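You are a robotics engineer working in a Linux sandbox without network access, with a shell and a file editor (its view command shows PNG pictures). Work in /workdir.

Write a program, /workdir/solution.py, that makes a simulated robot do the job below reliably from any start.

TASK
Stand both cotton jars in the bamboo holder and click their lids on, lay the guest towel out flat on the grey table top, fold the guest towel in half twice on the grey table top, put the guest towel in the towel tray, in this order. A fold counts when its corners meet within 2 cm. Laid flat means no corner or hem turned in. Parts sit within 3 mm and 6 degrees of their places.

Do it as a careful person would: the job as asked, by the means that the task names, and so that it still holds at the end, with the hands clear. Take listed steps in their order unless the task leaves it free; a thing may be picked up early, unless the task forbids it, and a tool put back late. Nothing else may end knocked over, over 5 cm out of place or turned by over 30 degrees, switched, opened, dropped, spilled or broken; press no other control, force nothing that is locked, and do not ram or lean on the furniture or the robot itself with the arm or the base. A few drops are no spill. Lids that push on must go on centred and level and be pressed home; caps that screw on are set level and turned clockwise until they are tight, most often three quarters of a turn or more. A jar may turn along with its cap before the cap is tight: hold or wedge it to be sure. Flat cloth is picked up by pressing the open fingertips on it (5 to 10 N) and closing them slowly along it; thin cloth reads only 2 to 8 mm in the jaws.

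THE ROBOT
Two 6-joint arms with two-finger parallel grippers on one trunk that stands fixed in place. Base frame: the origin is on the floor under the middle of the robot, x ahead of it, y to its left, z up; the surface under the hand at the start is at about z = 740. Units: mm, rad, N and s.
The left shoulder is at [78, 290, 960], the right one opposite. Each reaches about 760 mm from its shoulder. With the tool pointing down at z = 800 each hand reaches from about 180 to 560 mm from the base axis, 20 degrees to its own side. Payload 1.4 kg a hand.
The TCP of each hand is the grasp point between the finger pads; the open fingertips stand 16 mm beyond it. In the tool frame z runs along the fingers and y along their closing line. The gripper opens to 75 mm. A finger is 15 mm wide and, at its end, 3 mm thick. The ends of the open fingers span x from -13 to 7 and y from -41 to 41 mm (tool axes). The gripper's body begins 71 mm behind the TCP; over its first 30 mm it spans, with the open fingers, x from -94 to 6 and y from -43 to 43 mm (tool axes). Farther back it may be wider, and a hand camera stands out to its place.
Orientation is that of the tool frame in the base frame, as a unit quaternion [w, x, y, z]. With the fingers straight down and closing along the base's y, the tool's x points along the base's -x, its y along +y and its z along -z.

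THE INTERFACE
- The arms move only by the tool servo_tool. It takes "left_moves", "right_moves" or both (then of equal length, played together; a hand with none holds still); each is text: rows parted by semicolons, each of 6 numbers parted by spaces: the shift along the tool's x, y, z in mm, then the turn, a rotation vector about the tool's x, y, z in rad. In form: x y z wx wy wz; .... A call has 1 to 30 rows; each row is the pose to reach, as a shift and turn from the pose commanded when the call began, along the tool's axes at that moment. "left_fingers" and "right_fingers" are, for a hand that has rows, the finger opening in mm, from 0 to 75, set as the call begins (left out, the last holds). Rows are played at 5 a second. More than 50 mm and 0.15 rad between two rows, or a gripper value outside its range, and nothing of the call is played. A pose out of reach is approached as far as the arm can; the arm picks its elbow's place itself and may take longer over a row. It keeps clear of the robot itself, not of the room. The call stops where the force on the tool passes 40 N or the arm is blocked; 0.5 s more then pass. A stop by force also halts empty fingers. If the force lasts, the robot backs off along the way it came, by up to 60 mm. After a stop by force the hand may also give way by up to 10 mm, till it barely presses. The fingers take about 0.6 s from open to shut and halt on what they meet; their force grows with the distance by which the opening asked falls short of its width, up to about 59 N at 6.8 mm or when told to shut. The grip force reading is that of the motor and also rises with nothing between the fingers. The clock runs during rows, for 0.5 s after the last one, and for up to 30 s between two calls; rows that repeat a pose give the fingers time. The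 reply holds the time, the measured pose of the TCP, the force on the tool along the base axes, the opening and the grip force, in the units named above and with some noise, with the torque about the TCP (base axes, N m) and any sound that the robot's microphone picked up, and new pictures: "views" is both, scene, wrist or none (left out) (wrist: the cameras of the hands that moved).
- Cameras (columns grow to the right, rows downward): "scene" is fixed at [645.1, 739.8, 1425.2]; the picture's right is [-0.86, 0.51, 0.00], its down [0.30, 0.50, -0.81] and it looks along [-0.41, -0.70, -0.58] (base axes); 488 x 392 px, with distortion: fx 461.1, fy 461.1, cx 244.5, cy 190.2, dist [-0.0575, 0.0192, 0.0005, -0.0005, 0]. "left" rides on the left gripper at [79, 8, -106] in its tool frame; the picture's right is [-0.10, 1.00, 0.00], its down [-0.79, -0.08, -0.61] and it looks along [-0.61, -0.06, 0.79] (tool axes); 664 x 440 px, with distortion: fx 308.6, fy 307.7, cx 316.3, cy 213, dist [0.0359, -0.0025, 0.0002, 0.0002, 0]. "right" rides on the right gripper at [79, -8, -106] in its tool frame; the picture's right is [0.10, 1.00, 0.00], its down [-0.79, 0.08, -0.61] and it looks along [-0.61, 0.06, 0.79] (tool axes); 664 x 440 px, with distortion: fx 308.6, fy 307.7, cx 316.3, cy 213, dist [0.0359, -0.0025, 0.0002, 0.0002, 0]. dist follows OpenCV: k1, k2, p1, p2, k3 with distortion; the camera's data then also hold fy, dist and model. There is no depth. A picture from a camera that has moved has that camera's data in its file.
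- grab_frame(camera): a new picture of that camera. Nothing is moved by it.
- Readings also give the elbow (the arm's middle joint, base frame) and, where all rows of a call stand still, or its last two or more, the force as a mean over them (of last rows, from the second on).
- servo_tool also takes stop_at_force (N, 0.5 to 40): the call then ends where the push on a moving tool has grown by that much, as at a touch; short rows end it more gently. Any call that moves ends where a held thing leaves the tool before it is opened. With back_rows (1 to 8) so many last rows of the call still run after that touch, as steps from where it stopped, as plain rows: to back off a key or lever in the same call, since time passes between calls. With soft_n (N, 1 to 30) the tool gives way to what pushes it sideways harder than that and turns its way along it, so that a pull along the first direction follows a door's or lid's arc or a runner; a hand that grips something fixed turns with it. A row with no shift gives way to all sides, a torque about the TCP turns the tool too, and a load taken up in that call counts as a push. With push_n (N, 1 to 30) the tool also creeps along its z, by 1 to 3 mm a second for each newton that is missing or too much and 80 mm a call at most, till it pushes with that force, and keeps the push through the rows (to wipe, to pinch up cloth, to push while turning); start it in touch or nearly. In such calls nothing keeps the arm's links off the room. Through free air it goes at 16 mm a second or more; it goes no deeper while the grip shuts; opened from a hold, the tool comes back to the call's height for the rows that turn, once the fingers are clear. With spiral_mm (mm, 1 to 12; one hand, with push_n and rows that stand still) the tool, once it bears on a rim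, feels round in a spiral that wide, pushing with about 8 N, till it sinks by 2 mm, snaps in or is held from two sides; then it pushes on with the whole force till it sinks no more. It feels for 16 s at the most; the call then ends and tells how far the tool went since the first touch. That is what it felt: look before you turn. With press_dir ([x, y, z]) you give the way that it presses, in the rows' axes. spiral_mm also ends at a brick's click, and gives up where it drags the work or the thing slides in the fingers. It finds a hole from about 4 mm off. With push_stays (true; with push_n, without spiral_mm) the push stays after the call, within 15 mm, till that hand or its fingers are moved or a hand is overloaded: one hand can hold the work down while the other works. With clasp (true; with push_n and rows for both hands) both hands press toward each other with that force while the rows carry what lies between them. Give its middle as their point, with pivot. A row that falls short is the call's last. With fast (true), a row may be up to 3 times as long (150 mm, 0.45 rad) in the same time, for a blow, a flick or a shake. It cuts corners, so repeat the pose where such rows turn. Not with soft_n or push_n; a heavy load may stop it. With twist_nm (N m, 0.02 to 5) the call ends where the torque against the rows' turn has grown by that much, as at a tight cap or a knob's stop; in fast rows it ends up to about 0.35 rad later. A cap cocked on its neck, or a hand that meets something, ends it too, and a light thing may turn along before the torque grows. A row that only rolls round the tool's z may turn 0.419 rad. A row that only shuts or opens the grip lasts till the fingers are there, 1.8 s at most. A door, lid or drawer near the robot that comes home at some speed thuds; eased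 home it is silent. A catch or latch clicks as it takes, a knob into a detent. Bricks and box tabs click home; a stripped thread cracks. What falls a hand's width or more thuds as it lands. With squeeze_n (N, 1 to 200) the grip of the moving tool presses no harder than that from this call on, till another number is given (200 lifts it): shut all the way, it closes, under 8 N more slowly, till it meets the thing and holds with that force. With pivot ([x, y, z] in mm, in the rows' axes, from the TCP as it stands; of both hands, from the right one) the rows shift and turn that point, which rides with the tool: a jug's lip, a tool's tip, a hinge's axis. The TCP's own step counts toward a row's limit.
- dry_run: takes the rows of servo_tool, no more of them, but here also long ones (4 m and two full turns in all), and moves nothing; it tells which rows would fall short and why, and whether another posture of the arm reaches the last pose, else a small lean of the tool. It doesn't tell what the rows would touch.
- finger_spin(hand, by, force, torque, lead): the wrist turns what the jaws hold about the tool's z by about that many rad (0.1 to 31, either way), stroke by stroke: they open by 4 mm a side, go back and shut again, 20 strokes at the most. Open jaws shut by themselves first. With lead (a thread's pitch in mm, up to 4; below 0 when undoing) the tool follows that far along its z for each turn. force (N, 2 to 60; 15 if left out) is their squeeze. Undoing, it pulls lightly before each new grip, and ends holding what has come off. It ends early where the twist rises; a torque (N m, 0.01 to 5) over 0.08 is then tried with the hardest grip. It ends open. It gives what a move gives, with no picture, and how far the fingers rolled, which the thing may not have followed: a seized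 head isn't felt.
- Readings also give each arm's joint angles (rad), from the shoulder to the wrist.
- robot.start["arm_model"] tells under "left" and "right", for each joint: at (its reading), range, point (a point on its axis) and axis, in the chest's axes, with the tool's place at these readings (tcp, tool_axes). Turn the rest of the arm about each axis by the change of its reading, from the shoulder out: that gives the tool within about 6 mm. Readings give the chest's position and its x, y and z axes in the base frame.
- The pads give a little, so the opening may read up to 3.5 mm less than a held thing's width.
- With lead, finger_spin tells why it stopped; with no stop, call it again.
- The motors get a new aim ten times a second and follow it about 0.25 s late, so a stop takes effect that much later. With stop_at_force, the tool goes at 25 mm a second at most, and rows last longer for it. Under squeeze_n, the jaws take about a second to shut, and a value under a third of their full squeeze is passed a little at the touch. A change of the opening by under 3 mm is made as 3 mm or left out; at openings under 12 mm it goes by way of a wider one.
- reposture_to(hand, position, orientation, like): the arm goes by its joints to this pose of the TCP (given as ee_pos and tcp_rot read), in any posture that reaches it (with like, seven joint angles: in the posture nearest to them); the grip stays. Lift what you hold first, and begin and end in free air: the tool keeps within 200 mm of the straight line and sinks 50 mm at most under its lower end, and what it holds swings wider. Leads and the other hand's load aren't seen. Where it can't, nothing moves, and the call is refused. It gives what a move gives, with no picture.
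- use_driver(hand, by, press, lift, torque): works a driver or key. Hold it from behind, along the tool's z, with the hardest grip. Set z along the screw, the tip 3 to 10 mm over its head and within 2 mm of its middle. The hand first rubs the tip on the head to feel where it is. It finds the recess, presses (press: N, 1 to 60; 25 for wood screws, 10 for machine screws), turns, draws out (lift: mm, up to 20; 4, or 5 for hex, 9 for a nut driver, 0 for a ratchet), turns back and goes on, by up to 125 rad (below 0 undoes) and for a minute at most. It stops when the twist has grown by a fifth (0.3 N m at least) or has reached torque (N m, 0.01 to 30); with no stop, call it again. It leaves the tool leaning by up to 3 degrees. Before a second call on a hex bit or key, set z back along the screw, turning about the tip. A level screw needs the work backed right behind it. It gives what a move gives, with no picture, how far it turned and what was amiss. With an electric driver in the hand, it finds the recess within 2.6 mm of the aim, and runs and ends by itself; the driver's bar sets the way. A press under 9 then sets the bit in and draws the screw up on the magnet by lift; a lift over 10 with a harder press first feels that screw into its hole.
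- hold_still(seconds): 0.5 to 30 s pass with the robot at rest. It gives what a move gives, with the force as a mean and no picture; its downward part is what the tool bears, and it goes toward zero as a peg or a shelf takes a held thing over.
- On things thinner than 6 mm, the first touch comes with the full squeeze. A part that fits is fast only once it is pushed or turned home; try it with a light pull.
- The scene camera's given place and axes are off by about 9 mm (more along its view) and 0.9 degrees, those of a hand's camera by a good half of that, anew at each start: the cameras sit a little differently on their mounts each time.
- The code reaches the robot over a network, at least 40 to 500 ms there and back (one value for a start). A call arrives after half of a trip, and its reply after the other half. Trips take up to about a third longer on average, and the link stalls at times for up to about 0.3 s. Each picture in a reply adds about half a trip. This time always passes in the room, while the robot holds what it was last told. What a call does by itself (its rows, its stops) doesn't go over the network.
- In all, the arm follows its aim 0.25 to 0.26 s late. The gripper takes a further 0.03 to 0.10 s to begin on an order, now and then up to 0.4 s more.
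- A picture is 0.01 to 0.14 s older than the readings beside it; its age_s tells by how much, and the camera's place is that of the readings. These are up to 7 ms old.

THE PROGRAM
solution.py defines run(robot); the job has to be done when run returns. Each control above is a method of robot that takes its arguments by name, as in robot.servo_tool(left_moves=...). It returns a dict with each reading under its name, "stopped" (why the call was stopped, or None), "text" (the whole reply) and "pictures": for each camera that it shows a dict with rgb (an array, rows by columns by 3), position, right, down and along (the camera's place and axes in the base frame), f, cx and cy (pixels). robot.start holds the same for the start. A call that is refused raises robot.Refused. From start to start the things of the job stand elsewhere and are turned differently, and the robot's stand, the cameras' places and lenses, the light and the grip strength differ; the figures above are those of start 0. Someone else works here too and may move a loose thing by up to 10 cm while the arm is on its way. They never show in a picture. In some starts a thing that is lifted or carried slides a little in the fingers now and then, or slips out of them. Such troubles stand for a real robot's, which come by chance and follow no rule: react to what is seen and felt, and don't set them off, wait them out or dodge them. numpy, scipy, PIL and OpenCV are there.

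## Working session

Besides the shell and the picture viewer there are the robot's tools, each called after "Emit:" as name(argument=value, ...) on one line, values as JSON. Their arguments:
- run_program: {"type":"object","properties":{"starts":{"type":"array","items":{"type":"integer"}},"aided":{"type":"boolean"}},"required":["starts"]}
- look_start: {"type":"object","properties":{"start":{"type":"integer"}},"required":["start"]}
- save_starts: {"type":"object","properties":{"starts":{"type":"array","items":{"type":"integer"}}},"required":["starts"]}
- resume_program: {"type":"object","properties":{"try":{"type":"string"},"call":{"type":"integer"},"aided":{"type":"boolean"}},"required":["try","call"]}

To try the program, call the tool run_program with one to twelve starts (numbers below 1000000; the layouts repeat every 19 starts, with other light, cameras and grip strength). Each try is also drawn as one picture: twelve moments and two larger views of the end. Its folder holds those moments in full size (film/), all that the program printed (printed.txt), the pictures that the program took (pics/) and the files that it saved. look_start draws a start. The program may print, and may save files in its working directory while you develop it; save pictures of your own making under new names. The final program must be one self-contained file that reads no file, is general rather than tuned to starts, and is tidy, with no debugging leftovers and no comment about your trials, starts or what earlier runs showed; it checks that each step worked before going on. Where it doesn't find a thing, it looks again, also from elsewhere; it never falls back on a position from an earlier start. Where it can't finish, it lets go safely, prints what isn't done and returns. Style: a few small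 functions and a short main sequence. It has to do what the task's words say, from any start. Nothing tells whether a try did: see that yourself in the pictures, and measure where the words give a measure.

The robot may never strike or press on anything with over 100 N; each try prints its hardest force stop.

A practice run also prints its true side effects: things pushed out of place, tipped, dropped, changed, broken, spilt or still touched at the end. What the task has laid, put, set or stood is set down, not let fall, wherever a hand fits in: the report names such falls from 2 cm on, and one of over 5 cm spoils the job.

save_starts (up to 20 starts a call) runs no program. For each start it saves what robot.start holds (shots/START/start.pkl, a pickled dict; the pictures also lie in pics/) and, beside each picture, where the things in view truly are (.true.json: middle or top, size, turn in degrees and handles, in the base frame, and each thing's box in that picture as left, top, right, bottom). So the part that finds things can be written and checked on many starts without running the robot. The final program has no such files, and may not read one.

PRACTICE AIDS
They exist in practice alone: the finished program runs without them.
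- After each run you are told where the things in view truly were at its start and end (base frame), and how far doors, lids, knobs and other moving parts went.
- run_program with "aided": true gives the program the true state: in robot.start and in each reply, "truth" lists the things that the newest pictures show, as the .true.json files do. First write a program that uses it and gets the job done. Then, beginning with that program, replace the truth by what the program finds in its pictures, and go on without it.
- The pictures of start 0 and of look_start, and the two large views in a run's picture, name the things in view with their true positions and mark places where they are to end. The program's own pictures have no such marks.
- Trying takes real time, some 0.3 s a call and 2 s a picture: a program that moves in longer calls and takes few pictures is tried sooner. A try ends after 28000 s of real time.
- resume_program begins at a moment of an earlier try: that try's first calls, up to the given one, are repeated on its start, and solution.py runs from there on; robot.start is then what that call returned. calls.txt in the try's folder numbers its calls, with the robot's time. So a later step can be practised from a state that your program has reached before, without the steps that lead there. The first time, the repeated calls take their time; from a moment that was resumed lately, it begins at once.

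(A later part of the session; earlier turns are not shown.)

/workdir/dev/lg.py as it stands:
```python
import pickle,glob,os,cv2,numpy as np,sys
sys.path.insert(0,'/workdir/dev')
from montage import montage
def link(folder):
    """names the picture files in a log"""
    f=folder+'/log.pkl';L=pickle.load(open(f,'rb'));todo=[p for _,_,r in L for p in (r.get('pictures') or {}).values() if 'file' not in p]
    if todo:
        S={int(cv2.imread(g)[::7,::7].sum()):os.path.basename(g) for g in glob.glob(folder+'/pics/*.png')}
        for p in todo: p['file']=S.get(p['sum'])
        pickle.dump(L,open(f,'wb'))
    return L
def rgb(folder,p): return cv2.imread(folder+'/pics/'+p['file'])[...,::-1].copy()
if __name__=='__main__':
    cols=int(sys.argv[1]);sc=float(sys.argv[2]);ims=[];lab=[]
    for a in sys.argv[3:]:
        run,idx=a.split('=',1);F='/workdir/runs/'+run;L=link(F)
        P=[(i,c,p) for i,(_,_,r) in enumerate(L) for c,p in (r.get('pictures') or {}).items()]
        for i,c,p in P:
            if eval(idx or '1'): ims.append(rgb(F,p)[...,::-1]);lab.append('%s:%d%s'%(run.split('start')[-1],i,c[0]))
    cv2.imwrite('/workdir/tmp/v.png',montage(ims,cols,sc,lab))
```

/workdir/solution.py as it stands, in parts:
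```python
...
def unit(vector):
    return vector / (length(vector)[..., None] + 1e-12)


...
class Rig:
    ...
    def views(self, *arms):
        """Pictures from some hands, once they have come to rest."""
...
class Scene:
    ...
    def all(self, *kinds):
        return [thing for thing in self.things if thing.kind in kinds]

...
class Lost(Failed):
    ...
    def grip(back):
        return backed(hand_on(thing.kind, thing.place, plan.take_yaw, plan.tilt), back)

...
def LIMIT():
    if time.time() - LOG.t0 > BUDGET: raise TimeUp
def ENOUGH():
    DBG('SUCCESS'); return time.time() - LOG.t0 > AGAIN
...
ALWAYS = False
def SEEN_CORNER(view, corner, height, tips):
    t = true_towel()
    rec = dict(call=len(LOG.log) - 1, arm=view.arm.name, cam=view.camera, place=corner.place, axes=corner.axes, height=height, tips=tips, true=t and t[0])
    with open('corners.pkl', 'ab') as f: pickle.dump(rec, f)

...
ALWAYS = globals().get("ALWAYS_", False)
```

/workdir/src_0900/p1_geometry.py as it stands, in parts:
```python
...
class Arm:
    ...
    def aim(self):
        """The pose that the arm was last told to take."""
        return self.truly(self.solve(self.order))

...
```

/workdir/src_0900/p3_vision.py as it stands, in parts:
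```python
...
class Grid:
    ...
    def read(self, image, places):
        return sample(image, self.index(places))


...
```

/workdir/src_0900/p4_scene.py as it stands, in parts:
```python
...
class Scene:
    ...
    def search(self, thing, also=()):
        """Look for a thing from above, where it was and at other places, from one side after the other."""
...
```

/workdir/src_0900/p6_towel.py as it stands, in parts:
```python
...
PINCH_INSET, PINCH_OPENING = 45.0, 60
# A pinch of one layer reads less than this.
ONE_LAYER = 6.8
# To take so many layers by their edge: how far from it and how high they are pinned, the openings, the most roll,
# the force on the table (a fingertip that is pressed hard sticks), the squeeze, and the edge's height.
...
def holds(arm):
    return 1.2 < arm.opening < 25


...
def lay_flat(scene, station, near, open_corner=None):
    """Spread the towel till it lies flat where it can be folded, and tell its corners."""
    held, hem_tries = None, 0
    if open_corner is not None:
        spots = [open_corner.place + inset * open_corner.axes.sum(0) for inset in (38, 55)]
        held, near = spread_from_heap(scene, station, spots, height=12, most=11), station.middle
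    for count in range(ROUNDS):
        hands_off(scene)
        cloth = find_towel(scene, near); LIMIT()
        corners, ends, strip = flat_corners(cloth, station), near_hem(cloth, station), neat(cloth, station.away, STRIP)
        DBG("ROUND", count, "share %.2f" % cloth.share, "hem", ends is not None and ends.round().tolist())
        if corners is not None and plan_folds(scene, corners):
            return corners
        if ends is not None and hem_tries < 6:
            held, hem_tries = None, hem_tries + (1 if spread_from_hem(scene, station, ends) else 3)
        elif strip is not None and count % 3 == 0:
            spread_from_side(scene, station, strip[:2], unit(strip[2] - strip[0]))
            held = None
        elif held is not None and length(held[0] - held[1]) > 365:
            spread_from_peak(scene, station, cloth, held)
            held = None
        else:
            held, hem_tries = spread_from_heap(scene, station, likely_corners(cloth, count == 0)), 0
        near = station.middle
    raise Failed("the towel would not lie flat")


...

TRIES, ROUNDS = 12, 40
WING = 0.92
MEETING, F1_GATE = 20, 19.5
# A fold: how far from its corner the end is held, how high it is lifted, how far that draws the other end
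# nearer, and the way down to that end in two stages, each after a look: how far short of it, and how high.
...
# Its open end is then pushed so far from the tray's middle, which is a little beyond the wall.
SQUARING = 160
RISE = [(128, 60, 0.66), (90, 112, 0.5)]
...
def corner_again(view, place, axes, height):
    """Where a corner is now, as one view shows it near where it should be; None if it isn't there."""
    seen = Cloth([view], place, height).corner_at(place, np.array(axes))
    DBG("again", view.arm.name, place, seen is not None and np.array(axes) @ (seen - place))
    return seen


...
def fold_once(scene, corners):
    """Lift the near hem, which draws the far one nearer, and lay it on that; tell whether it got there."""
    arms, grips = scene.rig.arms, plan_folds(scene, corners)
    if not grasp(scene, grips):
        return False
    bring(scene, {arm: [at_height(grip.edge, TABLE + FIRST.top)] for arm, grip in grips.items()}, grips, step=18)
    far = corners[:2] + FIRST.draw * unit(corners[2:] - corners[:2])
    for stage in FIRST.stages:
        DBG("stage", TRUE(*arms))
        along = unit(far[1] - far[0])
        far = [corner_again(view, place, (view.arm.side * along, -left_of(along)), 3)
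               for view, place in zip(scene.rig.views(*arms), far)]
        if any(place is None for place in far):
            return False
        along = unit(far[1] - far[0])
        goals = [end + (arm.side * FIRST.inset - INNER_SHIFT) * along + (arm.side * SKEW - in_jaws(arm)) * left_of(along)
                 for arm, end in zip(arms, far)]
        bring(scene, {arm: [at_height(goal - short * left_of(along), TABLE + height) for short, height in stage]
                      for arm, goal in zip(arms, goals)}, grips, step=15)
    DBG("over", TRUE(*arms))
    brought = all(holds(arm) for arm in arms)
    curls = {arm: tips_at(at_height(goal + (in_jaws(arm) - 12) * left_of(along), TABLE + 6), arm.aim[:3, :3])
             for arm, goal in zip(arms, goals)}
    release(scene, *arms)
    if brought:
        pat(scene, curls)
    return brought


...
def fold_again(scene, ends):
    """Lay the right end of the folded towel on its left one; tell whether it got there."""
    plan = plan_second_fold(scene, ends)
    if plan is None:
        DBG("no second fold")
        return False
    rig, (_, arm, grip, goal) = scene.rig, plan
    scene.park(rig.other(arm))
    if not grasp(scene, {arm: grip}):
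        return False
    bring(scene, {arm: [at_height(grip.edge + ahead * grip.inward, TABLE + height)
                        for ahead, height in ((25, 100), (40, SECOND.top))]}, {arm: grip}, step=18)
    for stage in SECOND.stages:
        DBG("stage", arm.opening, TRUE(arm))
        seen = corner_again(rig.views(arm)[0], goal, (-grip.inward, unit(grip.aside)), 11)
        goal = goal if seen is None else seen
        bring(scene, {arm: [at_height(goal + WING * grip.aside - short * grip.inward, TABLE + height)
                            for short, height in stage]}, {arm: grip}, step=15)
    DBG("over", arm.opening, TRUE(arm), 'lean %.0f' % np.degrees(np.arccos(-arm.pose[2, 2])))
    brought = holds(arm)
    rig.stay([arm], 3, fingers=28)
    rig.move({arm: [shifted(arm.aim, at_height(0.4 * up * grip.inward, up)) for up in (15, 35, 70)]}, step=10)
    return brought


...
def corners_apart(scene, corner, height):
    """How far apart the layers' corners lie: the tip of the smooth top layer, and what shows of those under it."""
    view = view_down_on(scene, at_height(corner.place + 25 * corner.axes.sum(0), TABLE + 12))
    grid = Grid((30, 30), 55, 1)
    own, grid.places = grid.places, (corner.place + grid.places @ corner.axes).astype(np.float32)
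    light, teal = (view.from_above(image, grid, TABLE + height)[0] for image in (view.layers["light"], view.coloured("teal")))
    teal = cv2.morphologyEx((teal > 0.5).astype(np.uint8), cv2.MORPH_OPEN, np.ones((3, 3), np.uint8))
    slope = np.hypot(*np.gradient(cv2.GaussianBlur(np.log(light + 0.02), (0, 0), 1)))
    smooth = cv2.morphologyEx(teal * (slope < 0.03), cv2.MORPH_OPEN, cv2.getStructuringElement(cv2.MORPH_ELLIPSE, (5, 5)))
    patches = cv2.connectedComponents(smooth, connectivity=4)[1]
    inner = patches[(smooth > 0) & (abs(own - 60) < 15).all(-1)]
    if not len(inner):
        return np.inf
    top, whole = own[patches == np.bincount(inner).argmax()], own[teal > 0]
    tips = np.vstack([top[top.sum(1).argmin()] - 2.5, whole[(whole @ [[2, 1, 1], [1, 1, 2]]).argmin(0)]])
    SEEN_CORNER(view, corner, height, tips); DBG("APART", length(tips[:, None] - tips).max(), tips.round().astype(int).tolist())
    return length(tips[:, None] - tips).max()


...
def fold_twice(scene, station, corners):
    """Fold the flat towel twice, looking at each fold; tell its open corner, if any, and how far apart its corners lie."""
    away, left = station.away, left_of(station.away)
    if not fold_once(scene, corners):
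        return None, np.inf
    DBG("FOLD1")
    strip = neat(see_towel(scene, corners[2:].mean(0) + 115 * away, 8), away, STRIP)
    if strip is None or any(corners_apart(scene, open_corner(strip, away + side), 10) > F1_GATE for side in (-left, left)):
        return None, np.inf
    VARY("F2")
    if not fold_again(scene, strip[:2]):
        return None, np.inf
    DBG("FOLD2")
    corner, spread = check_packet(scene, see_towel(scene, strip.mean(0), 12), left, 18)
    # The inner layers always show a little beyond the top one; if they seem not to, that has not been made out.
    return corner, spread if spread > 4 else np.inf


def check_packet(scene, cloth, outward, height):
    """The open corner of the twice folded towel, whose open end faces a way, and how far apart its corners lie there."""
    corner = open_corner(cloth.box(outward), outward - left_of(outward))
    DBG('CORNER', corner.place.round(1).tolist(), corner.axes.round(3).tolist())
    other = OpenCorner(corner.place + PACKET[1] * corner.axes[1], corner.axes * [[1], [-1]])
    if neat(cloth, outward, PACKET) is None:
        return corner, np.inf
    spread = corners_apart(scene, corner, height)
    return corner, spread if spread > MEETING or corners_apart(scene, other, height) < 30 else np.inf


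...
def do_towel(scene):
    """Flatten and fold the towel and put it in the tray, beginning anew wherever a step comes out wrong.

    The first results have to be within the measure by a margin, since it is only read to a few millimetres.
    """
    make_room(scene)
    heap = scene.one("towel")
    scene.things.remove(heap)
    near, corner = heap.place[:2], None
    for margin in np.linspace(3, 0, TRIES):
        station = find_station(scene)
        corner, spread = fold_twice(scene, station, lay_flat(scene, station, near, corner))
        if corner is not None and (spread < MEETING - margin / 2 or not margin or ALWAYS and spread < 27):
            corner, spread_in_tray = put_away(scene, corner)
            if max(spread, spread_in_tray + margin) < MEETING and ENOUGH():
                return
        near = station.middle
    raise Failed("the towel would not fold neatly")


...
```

View /workdir/tmp/v.png

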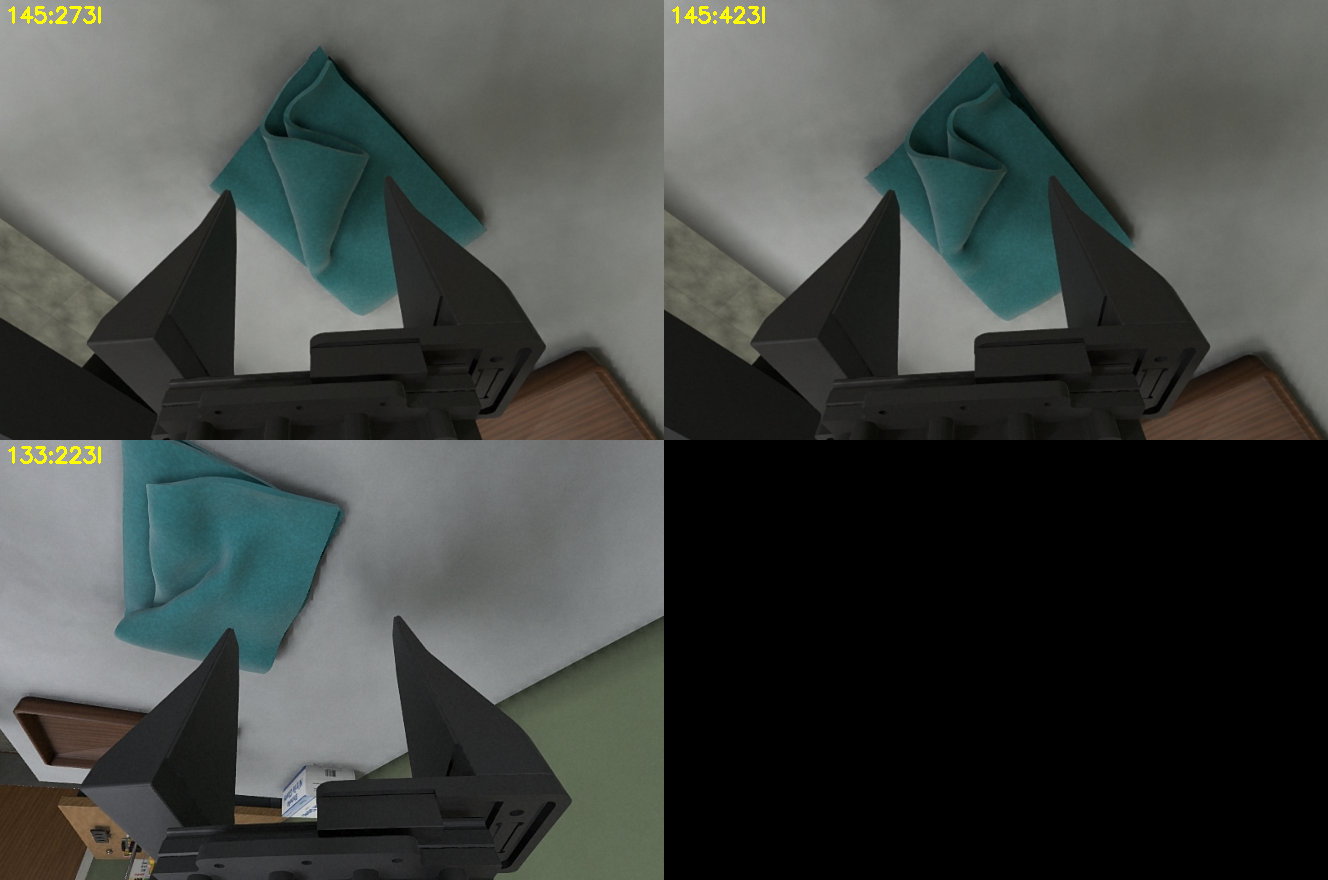

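```bash
cd /workdir; cat > tmp/t96.py <<'E'
import glob,re
for d in sorted(glob.glob('runs/103_*')+glob.glob('runs/111_*')+glob.glob('runs/102_*')):
    try: L=open(d+'/dbg.txt').read().split('\n')
    except: continue
    for i,l in enumerate(L):
        if 'FOLD2' in l:
            pre=L[max(0,i-16):i]; post=L[i:i+7]
            over=[x for x in pre if '] over' in x][-1]; lif=[x for x in pre if 'lifted' in x][-1]; aim=[x for x in pre if '] aim' in x]
            box=[x for x in post if '] box' in x][0]; ap=[x.split()[2][:4] for x in post if 'APART' in x]
            print(d[5:].replace('start',''), l.split()[0], re.search(r'tilt.*op [\d.]+',lif).group(0), 'aim', aim and re.search(r'\[.*?\]',aim[-1][6:]).group(0) if aim and 'False' not in aim[-1] else '', '| op',over.split()[2], ' '.join(over.split()[-3:]), '|', re.search(r'\[[\d. ]+\] fill [\d.]+',box).group(0), re.search(r'short.*diag \d+ \d+',box).group(0), ap)
E
python3 tmp/t96.py; cat tmp/cset.py
```

```text
102_115 [215] tilt 11 rest -0 op 3.5 aim [ 3.5 -1.5] | op 2.7 r[451,-141,764] lean 6 | [323. 154.] fill 0.82 short 11 240 long 64 297 diag 60 298 []
102_115 [392] tilt 9 rest 0 op 3.9 aim [4.2 0.8] | op 3.5 r[424,-93,766] lean 1 | [217.3 165. ] fill 0.90 short 10 9 long 15 20 diag 26 11 ['23.1']
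102_115 [509] tilt 11 rest 0 op 3.1 aim [1.9 0.3] | op 2.3 r[458,-147,765] lean 6 | [326.7 196.9] fill 0.67 short 9 210 long 265 62 diag 272 57 []
102_116 [181] tilt 9 rest 3 op 4.2 aim [ 4.4 15.7] | op 3.9 r[429,22,766] lean 5 | [208. 158.] fill 0.94 short 18 10 long 14 21 diag 13 10 ['8.86', '53.7']
102_116 [403] tilt 9 rest 3 op 2.5 aim [ 4.5 -2. ] | op 2.5 r[453,28,764] lean 11 | [211.7 164.1] fill 0.90 short 155 10 long 7 158 diag 149 10 ['10.6', '51.7']
102_118 [341] tilt 9 rest 3 op 4.4 aim [3.8 5.1] | op 4.4 r[437,-22,766] lean 1 | [215.5 156.5] fill 0.94 short 17 17 long 11 10 diag 17 10 ['17.6']
102_118 [453] tilt 9 rest 3 op 4.1 aim [ 3.2 -1.1] | op 3.9 r[460,13,764] lean 5 | [216.8 156.1] fill 0.97 short 11 9 long 4 5 diag 8 12 ['8.27', '4.52']
102_120 [431] tilt 20 rest 1 op 3.4 aim [-0.6  8. ] | op 3.4 r[432,238,767] lean 36 | [216. 154.] fill 0.96 short 10 11 long 2 11 diag 11 9 ['12.0', '3.60']
102_122 [239] tilt 15 rest -0 op 4.1 aim [-1.1  4.6] | op 4.1 r[468,-119,765] lean 12 | [213.7 161.6] fill 0.95 short 13 5 long 6 6 diag 7 10 ['12.7', '9.30']
102_122 [571] tilt 11 rest 0 op 3.8 aim [ 3.9 -0.1] | op 2.6 r[445,-171,766] lean 6 | [337.7 182.5] fill 0.73 short 5 216 long 276 66 diag 281 61 []
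102_123 [552] tilt 11 rest 1 op 4.2 aim [ 3. -0.] | op 3.1 r[454,118,765] lean 30 | [213.8 156.6] fill 0.95 short 15 19 long 13 4 diag 16 19 ['17.3']
102_125 [187] tilt 20 rest 2 op 2.9 aim [1.2 4. ] | op 2.9 r[449,150,765] lean 29 | [213.7 155.5] fill 0.94 short 16 12 long 8 5 diag 13 13 ['17.1']
102_125 [360] tilt 20 rest 2 op 3.8 aim [1.1 7.6] | op 3.6 r[453,159,765] lean 29 | [216.1 158. ] fill 0.95 short 14 17 long 11 7 diag 18 9 ['19.6']
102_125 [539] tilt 15 rest 1 op 3.8 aim [2.7 3.1] | op 3.1 r[465,157,767] lean 30 | [219.5 156. ] fill 0.93 short 17 11 long 12 5 diag 16 13 ['17.8']
102_127 [225] tilt 11 rest 1 op 3.6 aim [1.7 6. ] | op 3.3 r[434,48,765] lean 6 | [218.  155.8] fill 0.93 short 9 10 long 1 8 diag 8 11 ['12.0', '2.23']
102_129 [281] tilt 15 rest 1 op 3.6 aim [1.2 9.9] | op 3.6 r[444,82,762] lean 17 | [212.5 155.2] fill 0.95 short 11 14 long 9 6 diag 16 6 ['11.4', '1.58']
102_129 [507] tilt 15 rest 1 op 3.8 aim [ 1.1 12. ] | op 3.8 r[438,106,761] lean 17 | [209.8 160.8] fill 0.93 short 13 18 long 12 9 diag 17 7 ['18.7']
102_130 [260] tilt 15 rest 3 op 3.4 aim [0.9 4.5] | op 3.2 r[438,125,766] lean 24 | [217.6 154.3] fill 0.94 short 10 13 long 2 10 diag 8 14 ['14.7', '3.60']
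102_130 [394] tilt 15 rest 2 op 3.9 aim [1.4 8. ] | op 3.9 r[443,116,763] lean 23 | [212.2 158.1] fill 0.96 short 13 11 long 3 11 diag 13 9 ['8.51', '8.60']
102_131 [184] tilt 15 rest 1 op 3.0 aim [ 0.6 10.7] | op 3.0 r[441,150,764] lean 23 | [214.4 158. ] fill 0.94 short 23 16 long 11 11 diag 18 15 ['21.6']
102_131 [438] tilt 15 rest 1 op 3.6 aim [3.6 6.1] | op 3.3 r[421,183,763] lean 29 | [215.9 158.7] fill 0.96 short 12 17 long 2 8 diag 14 15 ['16.4', '18.3']
103_132 [279] tilt 32 rest 3 op 2.3 aim [0.7 1.9] | op 2.3 l[430,238,765] lean 30 | [325.3 180.3] fill 0.70 short 219 4 long 259 39 diag 43 255 []
103_132 [390] tilt 37 rest 3 op 3.1 aim [1.3 5.8] | op 2.7 l[437,220,767] lean 37 | [228. 156.] fill 0.96 short 15 12 long 31 26 diag 16 41 ['37.5']
103_132 [556] tilt 37 rest 2 op 4.5 aim [-0.8  0.5] | op 4.5 l[444,232,766] lean 36 | [219.4 162. ] fill 0.91 short 13 15 long 30 17 diag 31 16 ['29.1']
103_134 [315] tilt 11 rest 1 op 4.3 aim [2.  1.8] | op 4.1 r[487,-120,766] lean 6 | [218.1 161.2] fill 0.92 short 7 16 long 5 9 diag 8 16 ['0.70']
103_134 [571] tilt 15 rest 1 op 3.8 aim [ 4.3 -0.1] | op 3.8 r[484,-136,765] lean 12 | [213. 162.] fill 0.93 short 8 43 long 10 32 diag 16 34 ['43.7']
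103_134 [696] tilt 16 rest 1 op 3.8 aim [ 3.7 -1.9] | op 3.8 r[451,-127,765] lean 12 | [210.4 159.8] fill 0.96 short 9 15 long 9 9 diag 14 6 ['13.6', '2.54']
103_135 [212] tilt 11 rest 2 op 4.3 aim [ 3.2 12.9] | op 4.4 r[442,40,764] lean 11 | [215.7 159.5] fill 0.95 short 10 15 long 8 11 diag 4 19 ['8.51', '10.7']
103_135 [545] tilt 12 rest 3 op 3.6 aim [4.9 7.6] | op 3.1 r[444,34,762] lean 11 | [218. 158.] fill 0.95 short 10 20 long 7 7 diag 13 15 ['19.0', '5.0']
103_138 [232] tilt 12 rest 2 op 3.5 aim [-1.4  6. ] | op 3.1 r[433,173,767] lean 30 | [217.4 157.6] fill 0.95 short 19 4 long 7 9 diag 12 11 ['17.9', '7.51']
103_138 [396] tilt 15 rest 1 op 4.3 aim [-1.8  7.9] | op 4.3 r[438,191,766] lean 30 | [214.1 156.2] fill 0.94 short 17 13 long 8 6 diag 11 16 ['72.5']
103_138 [481] tilt 15 rest 2 op 5.5 aim [-0.7  4. ] | op 3.9 r[417,189,762] lean 29 | [213.4 157.4] fill 0.95 short 10 16 long 11 5 diag 18 6 ['15.9', '6.96']
103_140 [195] tilt 9 rest 2 op 4.1 aim [1.3 5. ] | op 4.1 r[428,83,763] lean 11 | [219.4 157.8] fill 0.94 short 11 19 long 5 9 diag 11 17 ['19.6', '5.70']
103_140 [379] tilt 10 rest 2 op 5.5 aim [2.6 9.9] | op 3.3 r[422,82,764] lean 11 | [214.6 162.4] fill 0.95 short 10 15 long 7 9 diag 16 8 ['13.2', '5.52']
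103_143 [234] tilt 16 rest -0 op 3.4 aim [-0.6 18. ] | op 3.1 r[450,124,764] lean 23 | [212. 158.] fill 0.96 short 12 12 long 7 5 diag 9 11 ['12.3', '8.27']
103_143 [562] tilt 15 rest 0 op 3.8 aim [-0.9 18.1] | op 3.4 r[469,97,765] lean 18 | [211.6 158. ] fill 0.96 short 14 8 long 9 3 diag 8 15 ['14.7', '5.52']
103_145 [238] tilt 9 rest 2 op 4.4 aim [1.9 9.3] | op 4.4 r[468,191,768] lean 42 | [219.6 166.7] fill 0.94 short 19 10 long 16 5 diag 14 19 ['18.1', '15.8']
103_147 [177] tilt 10 rest 2 op 4.5 aim [3.3 0.2] | op 4.3 r[450,70,765] lean 12 | [213.  159.6] fill 0.95 short 14 6 long 12 6 diag 11 14 ['15.1', '8.27']
103_147 [355] tilt 11 rest 2 op 3.8 aim [1.2 9.4] | op 3.4 r[434,45,766] lean 11 | [215.  158.1] fill 0.95 short 7 14 long 4 5 diag 9 13 ['12.5', '4.74']
103_147 [550] tilt 12 rest 1 op 4.5 aim [2.3 5.6] | op 4.0 r[436,57,764] lean 11 | [213.7 156. ] fill 0.95 short 11 12 long 9 9 diag 18 3 ['73.9']
103_148 [243] tilt 12 rest 1 op 4.4 aim [1.5 6. ] | op 3.9 r[437,127,765] lean 18 | [216.4 155.9] fill 0.95 short 9 15 long 7 7 diag 8 14 ['14.2', '4.30']
103_148 [455] tilt 16 rest 1 op 4.0 aim [1.5 2. ] | op 4.0 r[437,135,763] lean 23 | [214. 154.] fill 0.97 short 10 14 long 4 6 diag 14 10 ['15.5', '4.24']
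111_131 [352] tilt 11 rest 1 op 4.5 aim [ 2.3 10.5] | op 4.5 r[440,166,764] lean 36 | [220.3 161.2] fill 0.94 short 21 12 long 8 5 diag 13 18 ['19.6', '10.5']
111_132 [425] tilt 15 rest 1 op 4.3 aim [0.2 6.6] | op 4.1 r[457,146,764] lean 29 | [218.8 157.8] fill 0.95 short 11 6 long 1 7 diag 12 5 ['11.5', '6.04']
111_133 [218] tilt 20 rest 3 op 3.1 aim [ 2.3 12. ] | op 2.2 r[491,46,763] lean 18 | [203.4 167.6] fill 0.88 short 73 11 long 68 17 diag 8 57 ['5.14', '27.7']
111_136 [440] tilt 20 rest 1 op 3.8 aim [3.8 1. ] | op 3.8 r[458,-147,768] lean 18 | [211.2 159.7] fill 0.95 short 20 8 long 9 14 diag 14 17 ['27.8']
111_137 [227] tilt 11 rest 2 op 4.4 aim [ 3.1 13.4] | op 4.2 r[478,-21,764] lean 6 | [216.8 155.7] fill 0.95 short 17 13 long 9 6 diag 10 16 ['13.5', '1.58']
111_138 [293] tilt 15 rest 2 op 4.3 aim [ 0.5 12. ] | op 4.3 r[442,139,763] lean 23 | [214.2 168. ] fill 0.93 short 24 7 long 10 16 diag 22 11 ['22.5']
111_139 [224] tilt 15 rest 2 op 4.5 aim [ 1.3 14. ] | op 4.2 r[447,193,766] lean 30 | [209.9 160.8] fill 0.95 short 10 8 long 11 3 diag 10 7 ['9.30', '9.51']
111_139 [384] tilt 15 rest 2 op 3.9 aim [-1.1  6.1] | op 3.9 r[445,184,763] lean 30 | [211.6 161. ] fill 0.96 short 12 7 long 2 4 diag 10 9 ['11.7', '9.61']
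111_142 [247] tilt 20 rest 3 op 3.8 aim [ 2.6 12.6] | op 3.9 r[457,77,766] lean 18 | [215. 157.] fill 0.96 short 24 10 long 9 9 diag 16 16 ['22.3']
111_142 [483] tilt 11 rest 2 op 4.5 aim [2.5 4.7] | op 4.0 r[453,78,766] lean 17 | [215.2 156.1] fill 0.96 short 10 6 long 2 2 diag 8 9 ['8.74', '2.91']
111_144 [186] tilt 20 rest 2 op 3.8 aim [1. 2.] | op 3.5 r[457,152,766] lean 30 | [218.2 156. ] fill 0.95 short 14 9 long 1 6 diag 13 10 ['12.5', '3.53']
111_144 [435] tilt 15 rest 2 op 4.2 aim [0.7 1.5] | op 3.8 r[469,156,767] lean 30 | [217.6 160. ] fill 0.93 short 12 4 long 4 5 diag 9 8 ['13.4', '1.58']
111_145 [268] tilt 11 rest 1 op 4.4 aim [ 3.2 13.1] | op 4.0 r[464,143,765] lean 30 | [211.2 156.6] fill 0.95 short 12 12 long 5 4 diag 13 9 ['65.8']
111_145 [418] tilt 15 rest 1 op 4.2 aim [1.5 5.9] | op 4.4 r[448,145,764] lean 24 | [212. 156.] fill 0.94 short 9 24 long 16 5 diag 18 13 ['79.5']
111_146 [180] tilt 10 rest -0 op 4.7 aim [ 5.4 -2. ] | op 4.7 r[438,27,767] lean 6 | [218.2 158.8] fill 0.95 short 13 13 long 5 4 diag 15 9 ['10.7', '1.58']
111_149 [233] tilt 15 rest 2 op 3.8 aim [ 0.2 -2.1] | op 3.8 r[443,117,763] lean 24 | [215.  156.5] fill 0.95 short 11 9 long 6 9 diag 16 6 ['16.2', '5.52']
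import sys,glob,pickle,numpy as np,cv2;sys.path.insert(0,'/workdir/dev')
import lg,replay
S=replay.load('dev/e49.py')
class V(S.View):
    camera=None
def load(*runs):
    out=[]
    for d in sorted(sum([glob.glob('/workdir/runs/%s*'%r) for r in runs],[])):
        try:f=open(d+'/corners.pkl','rb')
        except OSError: continue
        L=lg.link(d);st=pickle.load(open(d+'/state.pkl','rb'))
        while True:
            try:r=pickle.load(f)
            except EOFError:break
            arm=S.Arm(r['arm']);arm.errors,arm.mount,arm.white=st['arms'][r['arm']=='right'];arm.opening=75
            p=L[r['call']][2]['pictures'][r['arm']];v=V(arm,dict(p,rgb=lg.rgb(d,p)),np.zeros((0,3)));v.camera=r['cam']
            T=r['true'];r['view']=v;r['name']='%s:%d'%(d.split('start')[-1],r['call'])
            # true corners that belong to this corner
            D=np.linalg.norm(T[:,None,:2]-T[:,:2],axis=-1)
            if r['height']==10:
                pr=min([(0,1),(2,3)],key=lambda p:np.linalg.norm(T[p[0],:2]-r['place']));r['T']=T[list(pr)]
            else:
                r['T']=T
                if out and out[-1]['height']==r['height'] and out[-1]['call']>r['call']-6 and out[-1]['name'].split(':')[0]==r['name'].split(':')[0]: r['wing']=True
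            r['gap']=np.linalg.norm(r['T'][:,None,:2]-r['T'][:,:2],axis=-1).max()
            out.append(r)
    return out
```

```bash
cd /workdir; python3 - <<'E'
p='src/p6_towel.py'; s=open(p).read()
def rep(a,b):
    global s
    assert s.count(a)==1,(a,s.count(a)); s=s.replace(a,b)
rep("SQUARING = 160","SQUARING = 155")
rep("corners_apart(scene, other, height) < 30","corners_apart(scene, other, height) < 22")
rep("    brought = holds(arm)\n","    brought = holds(arm) and arm.opening > TWO_LAYERS\n")
rep("# A pinch of one layer reads less than this.\nONE_LAYER = 6.8\n","# A pinch of one layer reads less than the first, and an edge of two layers more than the second.\nONE_LAYER, TWO_LAYERS = 6.8, 2.8\n")
rep('''"""Where a corner is now, as one view shows it near where it should be; None if it isn't there."""''','''"""Where a corner is now, as far as one view shows it near where it should be."""''')
rep('''np.array(axes) @ (seen - place))
    return seen
''','''np.array(axes) @ (seen - place))
    return place if seen is None else seen
''')
rep('''        if any(place is None for place in far):
            return False
''','')
rep('''        seen = corner_again(rig.views(arm)[0], goal, (-grip.inward, unit(grip.aside)), 11)
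        goal = goal if seen is None else seen
''','''        goal = corner_again(rig.views(arm)[0], goal, (-grip.inward, unit(grip.aside)), 11)
''')
rep("MEETING, F1_GATE = 20, 19.5\n","# Corners meet when they are nearer to each other than this.\nMEETING = 20\n")
rep("> F1_GATE for side",">= MEETING for side")
rep("TRIES, ROUNDS = 12, 40\nWING = 0.92\n","TRIES, ROUNDS = 12, 30\n# The share of its distance from the corner that the held place keeps, while the cloth beside it droops.\nWING = 0.92\n")
rep('''            if max(spread, spread_in_tray + margin) < MEETING and ENOUGH():
                return
''','''            if max(spread, spread_in_tray + margin) < MEETING and ENOUGH():
                print("The towel's corners met within %.0f mm on the table and %.0f mm in the tray." % (spread, spread_in_tray))
                return
        print("The towel has not come out neat enough.")
''')
open(p,'w').write(s)
E
cat > dev/final.py <<'E'
"""strip the dev hooks: src/p1..p7 -> solution.py"""
import ast,glob,re
src=''.join(open(f).read() for f in sorted(glob.glob('/workdir/src/p[1-7]_*.py')))
for a,b in (("; LIMIT()",""),(" and ENOUGH()",""),(" or ALWAYS and spread < 27",""),("SEEN_CORNER(view, corner, height, tips); ","")):
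    assert src.count(a)==1,a; src=src.replace(a,b)
HOOKS={'DBG','SHOW','VARY'}
hook=lambda n: isinstance(n,ast.Expr) and isinstance(n.value,ast.Call) and getattr(n.value.func,'id','') in HOOKS
drop=set()
for n in ast.walk(ast.parse(src)):
    if hook(n) or isinstance(n,ast.If) and not n.orelse and all(hook(m) for m in n.body):
        drop|=set(range(n.lineno,n.end_lineno+1))
src=''.join(l for k,l in enumerate(src.splitlines(True),1) if k not in drop)
open('/workdir/solution.py','w').write(src)
E
python3 dev/final.py; python3 -c "import solution"; wc solution.py; grep -nE "DBG|TRUE|REL\(|HANG|NEWS|SHOW|LIMIT|ENOUGH|ALWAYS|SEEN_|VARY|open\(|truth" solution.py; python3 -m pyflakes solution.py 2>&1 | head; awk 'length>125' solution.py | wc -l; awk 'length>128{print NR": "length}' solution.py | tr '\n' ' '; cat src/p3_vision.py
```

```text
  2359  15013 118677 solution.py
python3.13: No module named pyflakes
7
854: 129 2042: 130 2249: 130 

# ---------------------------------------------------------------- pictures

# A finger's outline as the hand camera sees it, with the jaws wide open (tool frame).
FINGER = np.array([[6.3, 60, -48.8], [6, 45.1, -12.1], [5.8, 40.2, 16], [4.6, 37.9, 16],
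                   [-5.1, 37.6, 15.2], [-17.5, 37.6, 1.4], [-45, 39.3, -30]])


class View:
    """A hand camera's picture, with the reading of its arm."""

    def __init__(self, arm, picture, beside):
        self.arm, self.picture, self.beside = arm, picture, beside
        self.joints, self.opening = arm.joints, arm.opening

    @property
    def camera(self):
        return self.arm.truly(self.joints) @ self.arm.mount

    def pixels(self, points):
        """Where points given in the camera's frame show in the picture."""
        lens = self.picture
        x, y = np.moveaxis(points[..., :2] / np.maximum(points[..., 2:], 1.0), -1, 0)
        r2 = np.minimum(x * x + y * y, 3.0)
        gain = 1 + float(lens["dist"][0]) * r2 + float(lens["dist"][1]) * r2 * r2
        return np.stack([lens["f"] * x * gain + lens["cx"], lens["fy"] * y * gain + lens["cy"]], -1)

    @cached_property
    def layers(self):
        """Brightness and colour differences, with the table as white."""
        rgb = cv2.GaussianBlur(self.picture["rgb"].astype(np.float32), (0, 0), 0.7) / self.arm.white
        red, green, blue = cv2.split(rgb)
        light = (red + green + blue) / 3
        return {"light": light, "dark": -light, "either": light, "brown": red - blue, "green": 2 * (green - red),
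                "tint": cv2.GaussianBlur(2 * (green - red) / (light + 0.05), (0, 0), 1.0)}

    def coloured(self, name):
        light = self.layers["light"] + 0.05
        brown, green = self.layers["brown"] / light, self.layers["green"] / light
        if name == "bamboo":
            return (brown > 0.33) & (-green < 1.04 * brown) & (-green > 0.6 * brown)
        if name == "walnut":
            return (brown > 0.33) & (-green > 1.04 * brown)
        if name == "sage":
            return (green > 0.17) & (green < 0.58) & (brown > -0.36 * green) & (brown < 0)
        if name == "teal":
            return (green > 0.5) & (brown < -0.38 * green) & (brown > -0.9 * green)
        return (light > 0.6) & (abs(brown) < 0.07) & (abs(green) < 0.08)

    @cached_property
    def clear(self):
        """The pixels that neither this hand nor the other arm covers."""
        covered = np.zeros(self.picture["rgb"].shape[:2], np.uint8)
        to_camera = inverse(self.arm.mount)
        finger = np.vstack([FINGER, [[-45, 39, -70], [6, 62, -75]]]) - [0, (75 - self.opening) / 2, 0]
        for side in (1, -1):
            cv2.fillPoly(covered, [self.pixels(carry(to_camera, finger * [1, side, 1])).astype(np.int32)], 1)
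        covered[int(self.pixels(carry(to_camera, [6, 0, -60]))[1]) - 15:] = 1
        for point in carry(inverse(self.camera), self.beside):
            if point[2] > 60 and length(point[:2]) < 1.7 * point[2]:
                radius = 60 * self.picture["f"] * length(point) / point[2] ** 2
                cv2.circle(covered, self.pixels(point).astype(int).tolist(), int(radius), 1, -1)
        clear = cv2.dilate(covered, np.ones((11, 11), np.uint8)) == 0
        clear[:2] = clear[:, :2] = clear[:, -2:] = False
        return clear

    def without(self, bodies):
        """This view with the pixels left out that some bodies cover, each given by points on it."""
        covered = np.zeros(self.clear.shape, np.uint8)
        for points in bodies:
            near = carry(inverse(self.camera), points)
            near = near[near[:, 2] > np.maximum(20, 0.6 * length(near[:, :2]))]
            if len(near):
                cv2.fillConvexPoly(covered, cv2.convexHull(self.pixels(near).astype(np.int32)), 1)
        view = copy.copy(self)
        view.layers, view.clear = self.layers, self.clear & (covered == 0)
        return view

    def from_above(self, image, grid, z):
        """An image of this view laid on a level plane, and how well each cell is seen (0: not at all)."""
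        camera = self.camera.astype(np.float32)
        rays = np.dstack([grid.places, np.full(grid.places.shape[:2], z, np.float32)]) - camera[:3, 3]
        points = rays @ camera[:3, :3]
        where = self.pixels(points).astype(np.float32)
        distance = length(rays)
        seen = cv2.remap(self.clear.astype(np.uint8), where, None, cv2.INTER_NEAREST) > 0
        seen &= (points[..., 2] > 30) & (-rays[..., 2] > 0.4 * distance)
        sharpness = -rays[..., 2] * 400 / distance**2
        return cv2.remap(image.astype(np.float32), where, None, cv2.INTER_LINEAR), seen * sharpness


class Grid:
    """Square cells on the table; rows run along y and columns along x."""

    def __init__(self, centre, reach, cell):
        steps = np.arange(-int(reach / cell), int(reach / cell) + 1) * cell
        self.cell = cell
        self.places = (np.dstack(np.meshgrid(steps, steps)) + np.asarray(centre)[:2]).astype(np.float32)

    def index(self, places):
        return (np.asarray(places)[..., :2] - self.places[0, 0]) / self.cell

    def read(self, image, places):
        return sample(image, self.index(places))


def sample(image, where):
    return map_coordinates(image, [where[..., 1], where[..., 0]], float, order=1)


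def table_white(pictures):
    """The colour that the table has for one camera."""
    rgb = np.vstack([p["rgb"][:170:4, ::4].reshape(-1, 3) for p in pictures]).astype(np.float32)
    light = rgb.mean(1, keepdims=True) + 1
    bright = light[:, 0] > np.percentile(light, 85)
    tint = np.median((rgb / light)[bright], 0)
    alike = (abs(rgb / light - tint).max(1) < 0.025) & (light[:, 0] > 0.7 * light[bright].min())
    return tint * np.median(light[alike])


# ---------------------------------------------------------------- shapes, and fitting them to pictures

def ring(radius, z, x=0.0):
    angles = np.linspace(0, 2 * np.pi, 48, endpoint=False)
    return np.c_[x + radius * np.cos(angles), radius * np.sin(angles), np.full(48, z)]


def slab(long, wide, heights):
    return np.array(list(itertools.product((-long / 2, long / 2), (-wide / 2, wide / 2), heights)))


def drum(radius, heights):
    return np.vstack([ring(radius, z) for z in heights])


JAR_RADIUS, JAR_HEIGHT = 24.5, 70.0
LID_PLUG, LID_TOP, KNOB_TOP = 6.0, 12.6, 28.0
POCKET_SPACING, POCKET_FLOOR, HOLDER_TOP = 43.0, 8.0, 20.0
JARS = ("green jar", "white jar")
LOOSE = JARS + ("lid",)

# size: the footprint (one number: round). spot: a colour, its height, the cell to search with, and the
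# bands, by distance from the footprint's edge, that have the colour and that lack it. outlines: convex
# bodies, each with the layer that is higher inside it and the pixels by which blur makes it look wider.
Kind = namedtuple("Kind", "size height spot outlines")
KINDS = {
    "holder": Kind((160, 72), HOLDER_TOP, ("bamboo", 10, 5, (-40, -3), (12, 20)),
                   [(slab(160.4, 72.1, (0.6, HOLDER_TOP)), "brown", -0.26)]
                   + [(ring(25.9, 19.8, x), "dark", -0.12) for x in (-POCKET_SPACING, POCKET_SPACING)]),
    "tray": Kind((230, 290), 25, ("walnut", 12, 10, (-50, -6), (14, 34)),
                 [(slab(227, 287.4, (4.8, 26.9)), "brown", -0.26)]),
    "table": Kind((1400, 700), 0, ("grey", 0, 16, (-90, -8), (8, 70)), [(slab(1400.7, 697, (-1.1,)), "light", 0.58)]),
    "lid": Kind((49,), KNOB_TOP, ("bamboo", 10, 2.5, (-25, -3), (6, 12)),
                [(drum(24.4, (LID_PLUG, LID_TOP)), "brown", -0.26)]),
    "green jar": Kind((49,), JAR_HEIGHT, ("sage", 69, 1.5, (-3, -0.5), (-25, -15)),
                      [(drum(24.3, (1.5, 70.4)), "tint", -0.14)]),
    "white jar": Kind((49,), JAR_HEIGHT, ("ridge", 69.8, 1.5, (-2.5, -0.5), (-7, -4.5)),
                      [(ring(22.4, 69.8), "dark", -0.7), (ring(23.8, 69.8), "light", 0.5),
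                       (drum(24.3, (1.5, 70.4)), "either", 0)]),
    "towel": Kind((240,), 60, None, []),
}


def outside(kind, places):
    """How far places, in a thing's own frame, lie outside its footprint."""
    size = np.array(KINDS[kind].size)
    if len(size) == 1:
        return length(places[..., :2]) - size[0] / 2
    beyond = abs(places[..., :2]) - size / 2
    return length(np.maximum(beyond, 0)) + np.minimum(beyond.max(-1), 0)


def evidence(views, colour, grid, z):
    """From -1 to 1: how surely each cell has a colour, over all views that see it; 0 where none does."""
    total, weight = 0.0, 1e-6
    for view in views:
        if colour == "ridge":
            light, seen = view.from_above(view.layers["light"], grid, z)
            vote = np.clip((light / (cv2.GaussianBlur(light, (0, 0), 2.5) + 0.05) - 0.96) / 0.04, -1, 1)
            vote *= 1 - view.from_above(view.coloured("bamboo"), grid, z)[0]
        else:
            vote, seen = view.from_above(np.where(view.coloured(colour), 1, -0.99), grid, z)
        total, weight = total + vote * seen**2, weight + seen**2
    return (total / weight).astype(np.float32)


def spot(views, kind, centre, reach, foot=TABLE, count=1):
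    """The likeliest rough poses of a kind of thing near a place, as (score, pose)."""
    size = KINDS[kind].size
    colour, z, cell, with_colour, without = KINDS[kind].spot
    span = length(size) / 2 + max(without[1], 2)
    grid, stencil = Grid(centre, reach + span, cell), Grid((0, 0), span, cell)
    votes = evidence(views, colour, grid, foot + z)
    yaws = np.arange(0, np.pi, 4 * cell / length(size)) if len(size) == 2 else [0.0]
    scores = []
    for yaw in yaws:
        away = outside(kind, stencil.places @ about_z(yaw)[:2, :2])
        within, around = ((away >= low) & (away <= high) for low, high in (with_colour, without))
        pattern = (within / within.sum() - around / around.sum()) / 2
        scores.append(cv2.filter2D(votes, -1, pattern.astype(np.float32), borderType=cv2.BORDER_CONSTANT))
    best = np.where(length(grid.places - np.asarray(centre)[:2]) <= reach, np.max(scores, 0), -1)
    found = []
    for _ in range(count):
        at = np.unravel_index(best.argmax(), best.shape)
        yaw = yaws[np.argmax([score[at] for score in scores])]
        found.append((best[at], frame(at_height(grid.places[at], foot), about_z(yaw))))
        best[length(grid.places - grid.places[at]) < 0.9 * min(size)] = -1
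    return found


def silhouette(seen, body):
    """Points, three pixels or so apart, on the outline of a convex body, and the outline's direction."""
    near = carry(seen, body)
    if near[:, 2].min() > 30:
        corners = body[cv2.convexHull((near[:, :2] / near[:, 2:]).astype(np.float32), returnPoints=False)[:, 0]]
    else:
        corners = body[cv2.convexHull(body[:, :2].astype(np.float32), clockwise=True, returnPoints=False)[:, 0]]
    return along(corners, np.roll(corners, -1, 0), max(length(near).min() / 100, length(np.ptp(body, axis=0)) / 150))


def along(starts, ends, spacing):
    counts = np.maximum(1, length(ends - starts) / spacing).astype(int)
    shares = np.concatenate([(np.arange(n) + 0.5) / n for n in counts])[:, None]
    starts, ends = np.repeat(starts, counts, 0), np.repeat(ends, counts, 0)
    return starts + shares * (ends - starts), unit(ends - starts)


def edge_offsets(view, seen, points, directions, layer, blur, reach):
    """For outline points: how they move in the picture with the thing's twist, how far off their
    edges are (nan: none), and which of them are in sight."""
    near = carry(seen, points)
    where = view.pixels(near)
    outward = -left_of(unit(view.pixels(near + 0.01 * directions @ seen[:3, :3].T) - where))
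    steps = np.arange(-reach - 1, reach + 1.1, 0.25)
    across = where[:, None] + steps[:, None] * outward[:, None]
    in_sight = (near[:, 2] > 30) & (sample(view.clear, across[:, ::8]).min(1) > 0.99)
    profile = sample(view.layers[layer], across)
    drop = profile[:, :-4] - profile[:, 4:]
    drop = abs(drop) if layer == "either" else drop
    best = drop.argmax(1)
    sharp = (drop.max(1) > 0.025) & (best > 0) & (best < drop.shape[1] - 1)
    depth = np.maximum(near[:, 2:], 30)
    pull = np.c_[outward, -(outward * near[:, :2] / depth).sum(1)] * view.picture["f"] / depth @ seen[:3, :3]
    return np.c_[pull, np.cross(points, pull)], np.where(sharp, steps[2:-2][best] - blur, np.nan), in_sight


Fit = namedtuple("Fit", "seen gain offset shown matched")
ON_TABLE = np.array([30, 30, 1.0, 0.005, 0.005, 0.3])
ROUGHLY = np.array([30, 30, 15, 0.03, 0.03, 0.3])


def fit_outlines(view, seen, trace, reach, spread):
    """Fit a thing's pose in the camera's frame to the edges along trace(pose).

    The fit tells what the edges say of a further twist (gain @ twist = offset, in units of their
    noise), the share of the outline that is in sight and the share of that with an edge on it.
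    """
    guess = seen
    for reach in np.maximum(2, reach * np.array([1, 0.7, 0.4, 0.2, 0.1, 0])):
        parts = [edge_offsets(view, seen, *part, np.round(reach)) for part in trace(seen)]
        gain, offset, in_sight = (np.concatenate(column) for column in zip(*parts))
        used = in_sight & np.isfinite(offset)
        if used.sum() < 12:
            return None
        gain, offset, twist = gain[used], offset[used], np.zeros(6)
        for tolerance in (reach, reach / 2, reach / 4):
            weight = np.sqrt(min(1, 20 / used.sum())) / 0.25 / np.hypot(1, (offset - gain @ twist) / tolerance) ** 2
            twist = np.linalg.lstsq(np.vstack([gain * weight[:, None], np.diag(1 / spread)]),
                                    np.r_[offset * weight, twist_of(inverse(seen) @ guess) / spread])[0]
        seen, offset = seen @ nudge(twist), offset - gain @ twist
    summary = np.linalg.qr(np.c_[gain, offset] * weight[:, None], "r")[:6]
    return Fit(seen, summary[:, :6], summary[:, 6], in_sight.mean(), (abs(offset) < 0.8).sum() / in_sight.sum())


def fit(view, kind, pose, reach, spread=ON_TABLE):
    """Fit a kind of thing to a view, from a rough pose; a jar in its pocket has its foot hidden."""
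    hidden = 11 if kind in JARS and abs(pose[2, 3] - TABLE - POCKET_FLOOR) < 4 else -np.inf

    def trace(seen):
        return [(*silhouette(seen, np.maximum(body, [-np.inf, -np.inf, hidden])), layer, blur)
                for body, layer, blur in KINDS[kind].outlines]

    return fit_outlines(view, inverse(view.camera) @ pose, trace, reach, spread)


def fit_mount(arm, pictures):
    """Find how the camera sits on its hand from the open fingers, which stand still in all pictures."""
    mean = dict(pictures[0], rgb=np.mean([p["rgb"] for p in pictures], 0))
    view = View(arm, mean, [])
    view.clear = np.ones(mean["rgb"].shape[:2], bool)
    built = CAMERA_MOUNT[arm.name]
    fingers = [carry(inverse(built), finger) for finger in (FINGER[::-1], FINGER * [1, -1, 1])]
    points, directions = along(np.vstack([f[:-1] for f in fingers]), np.vstack([f[1:] for f in fingers]), 1.5)
    shifts = np.array(list(itertools.product(np.arange(-16, 17.0), np.arange(-16, 17.0), np.arange(-15, 16.0, 3))))
    where = view.pixels(points[::3] + shifts[:, None])
    outward = -3 * left_of(unit(view.pixels(points + 0.01 * directions) - view.pixels(points)))[::3]
    contrast = sample(view.layers["dark"], where - outward) - sample(view.layers["dark"], where + outward)
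    first = frame(shifts[np.minimum(contrast, 0.4).mean(1).argmax()])
    found = fit_outlines(view, first, lambda _: [(points, directions, "dark", 0)], 6, np.r_[[4.0] * 3, [0.006] * 3])
    if found:
        arm.mount = built @ inverse(found.seen)
```

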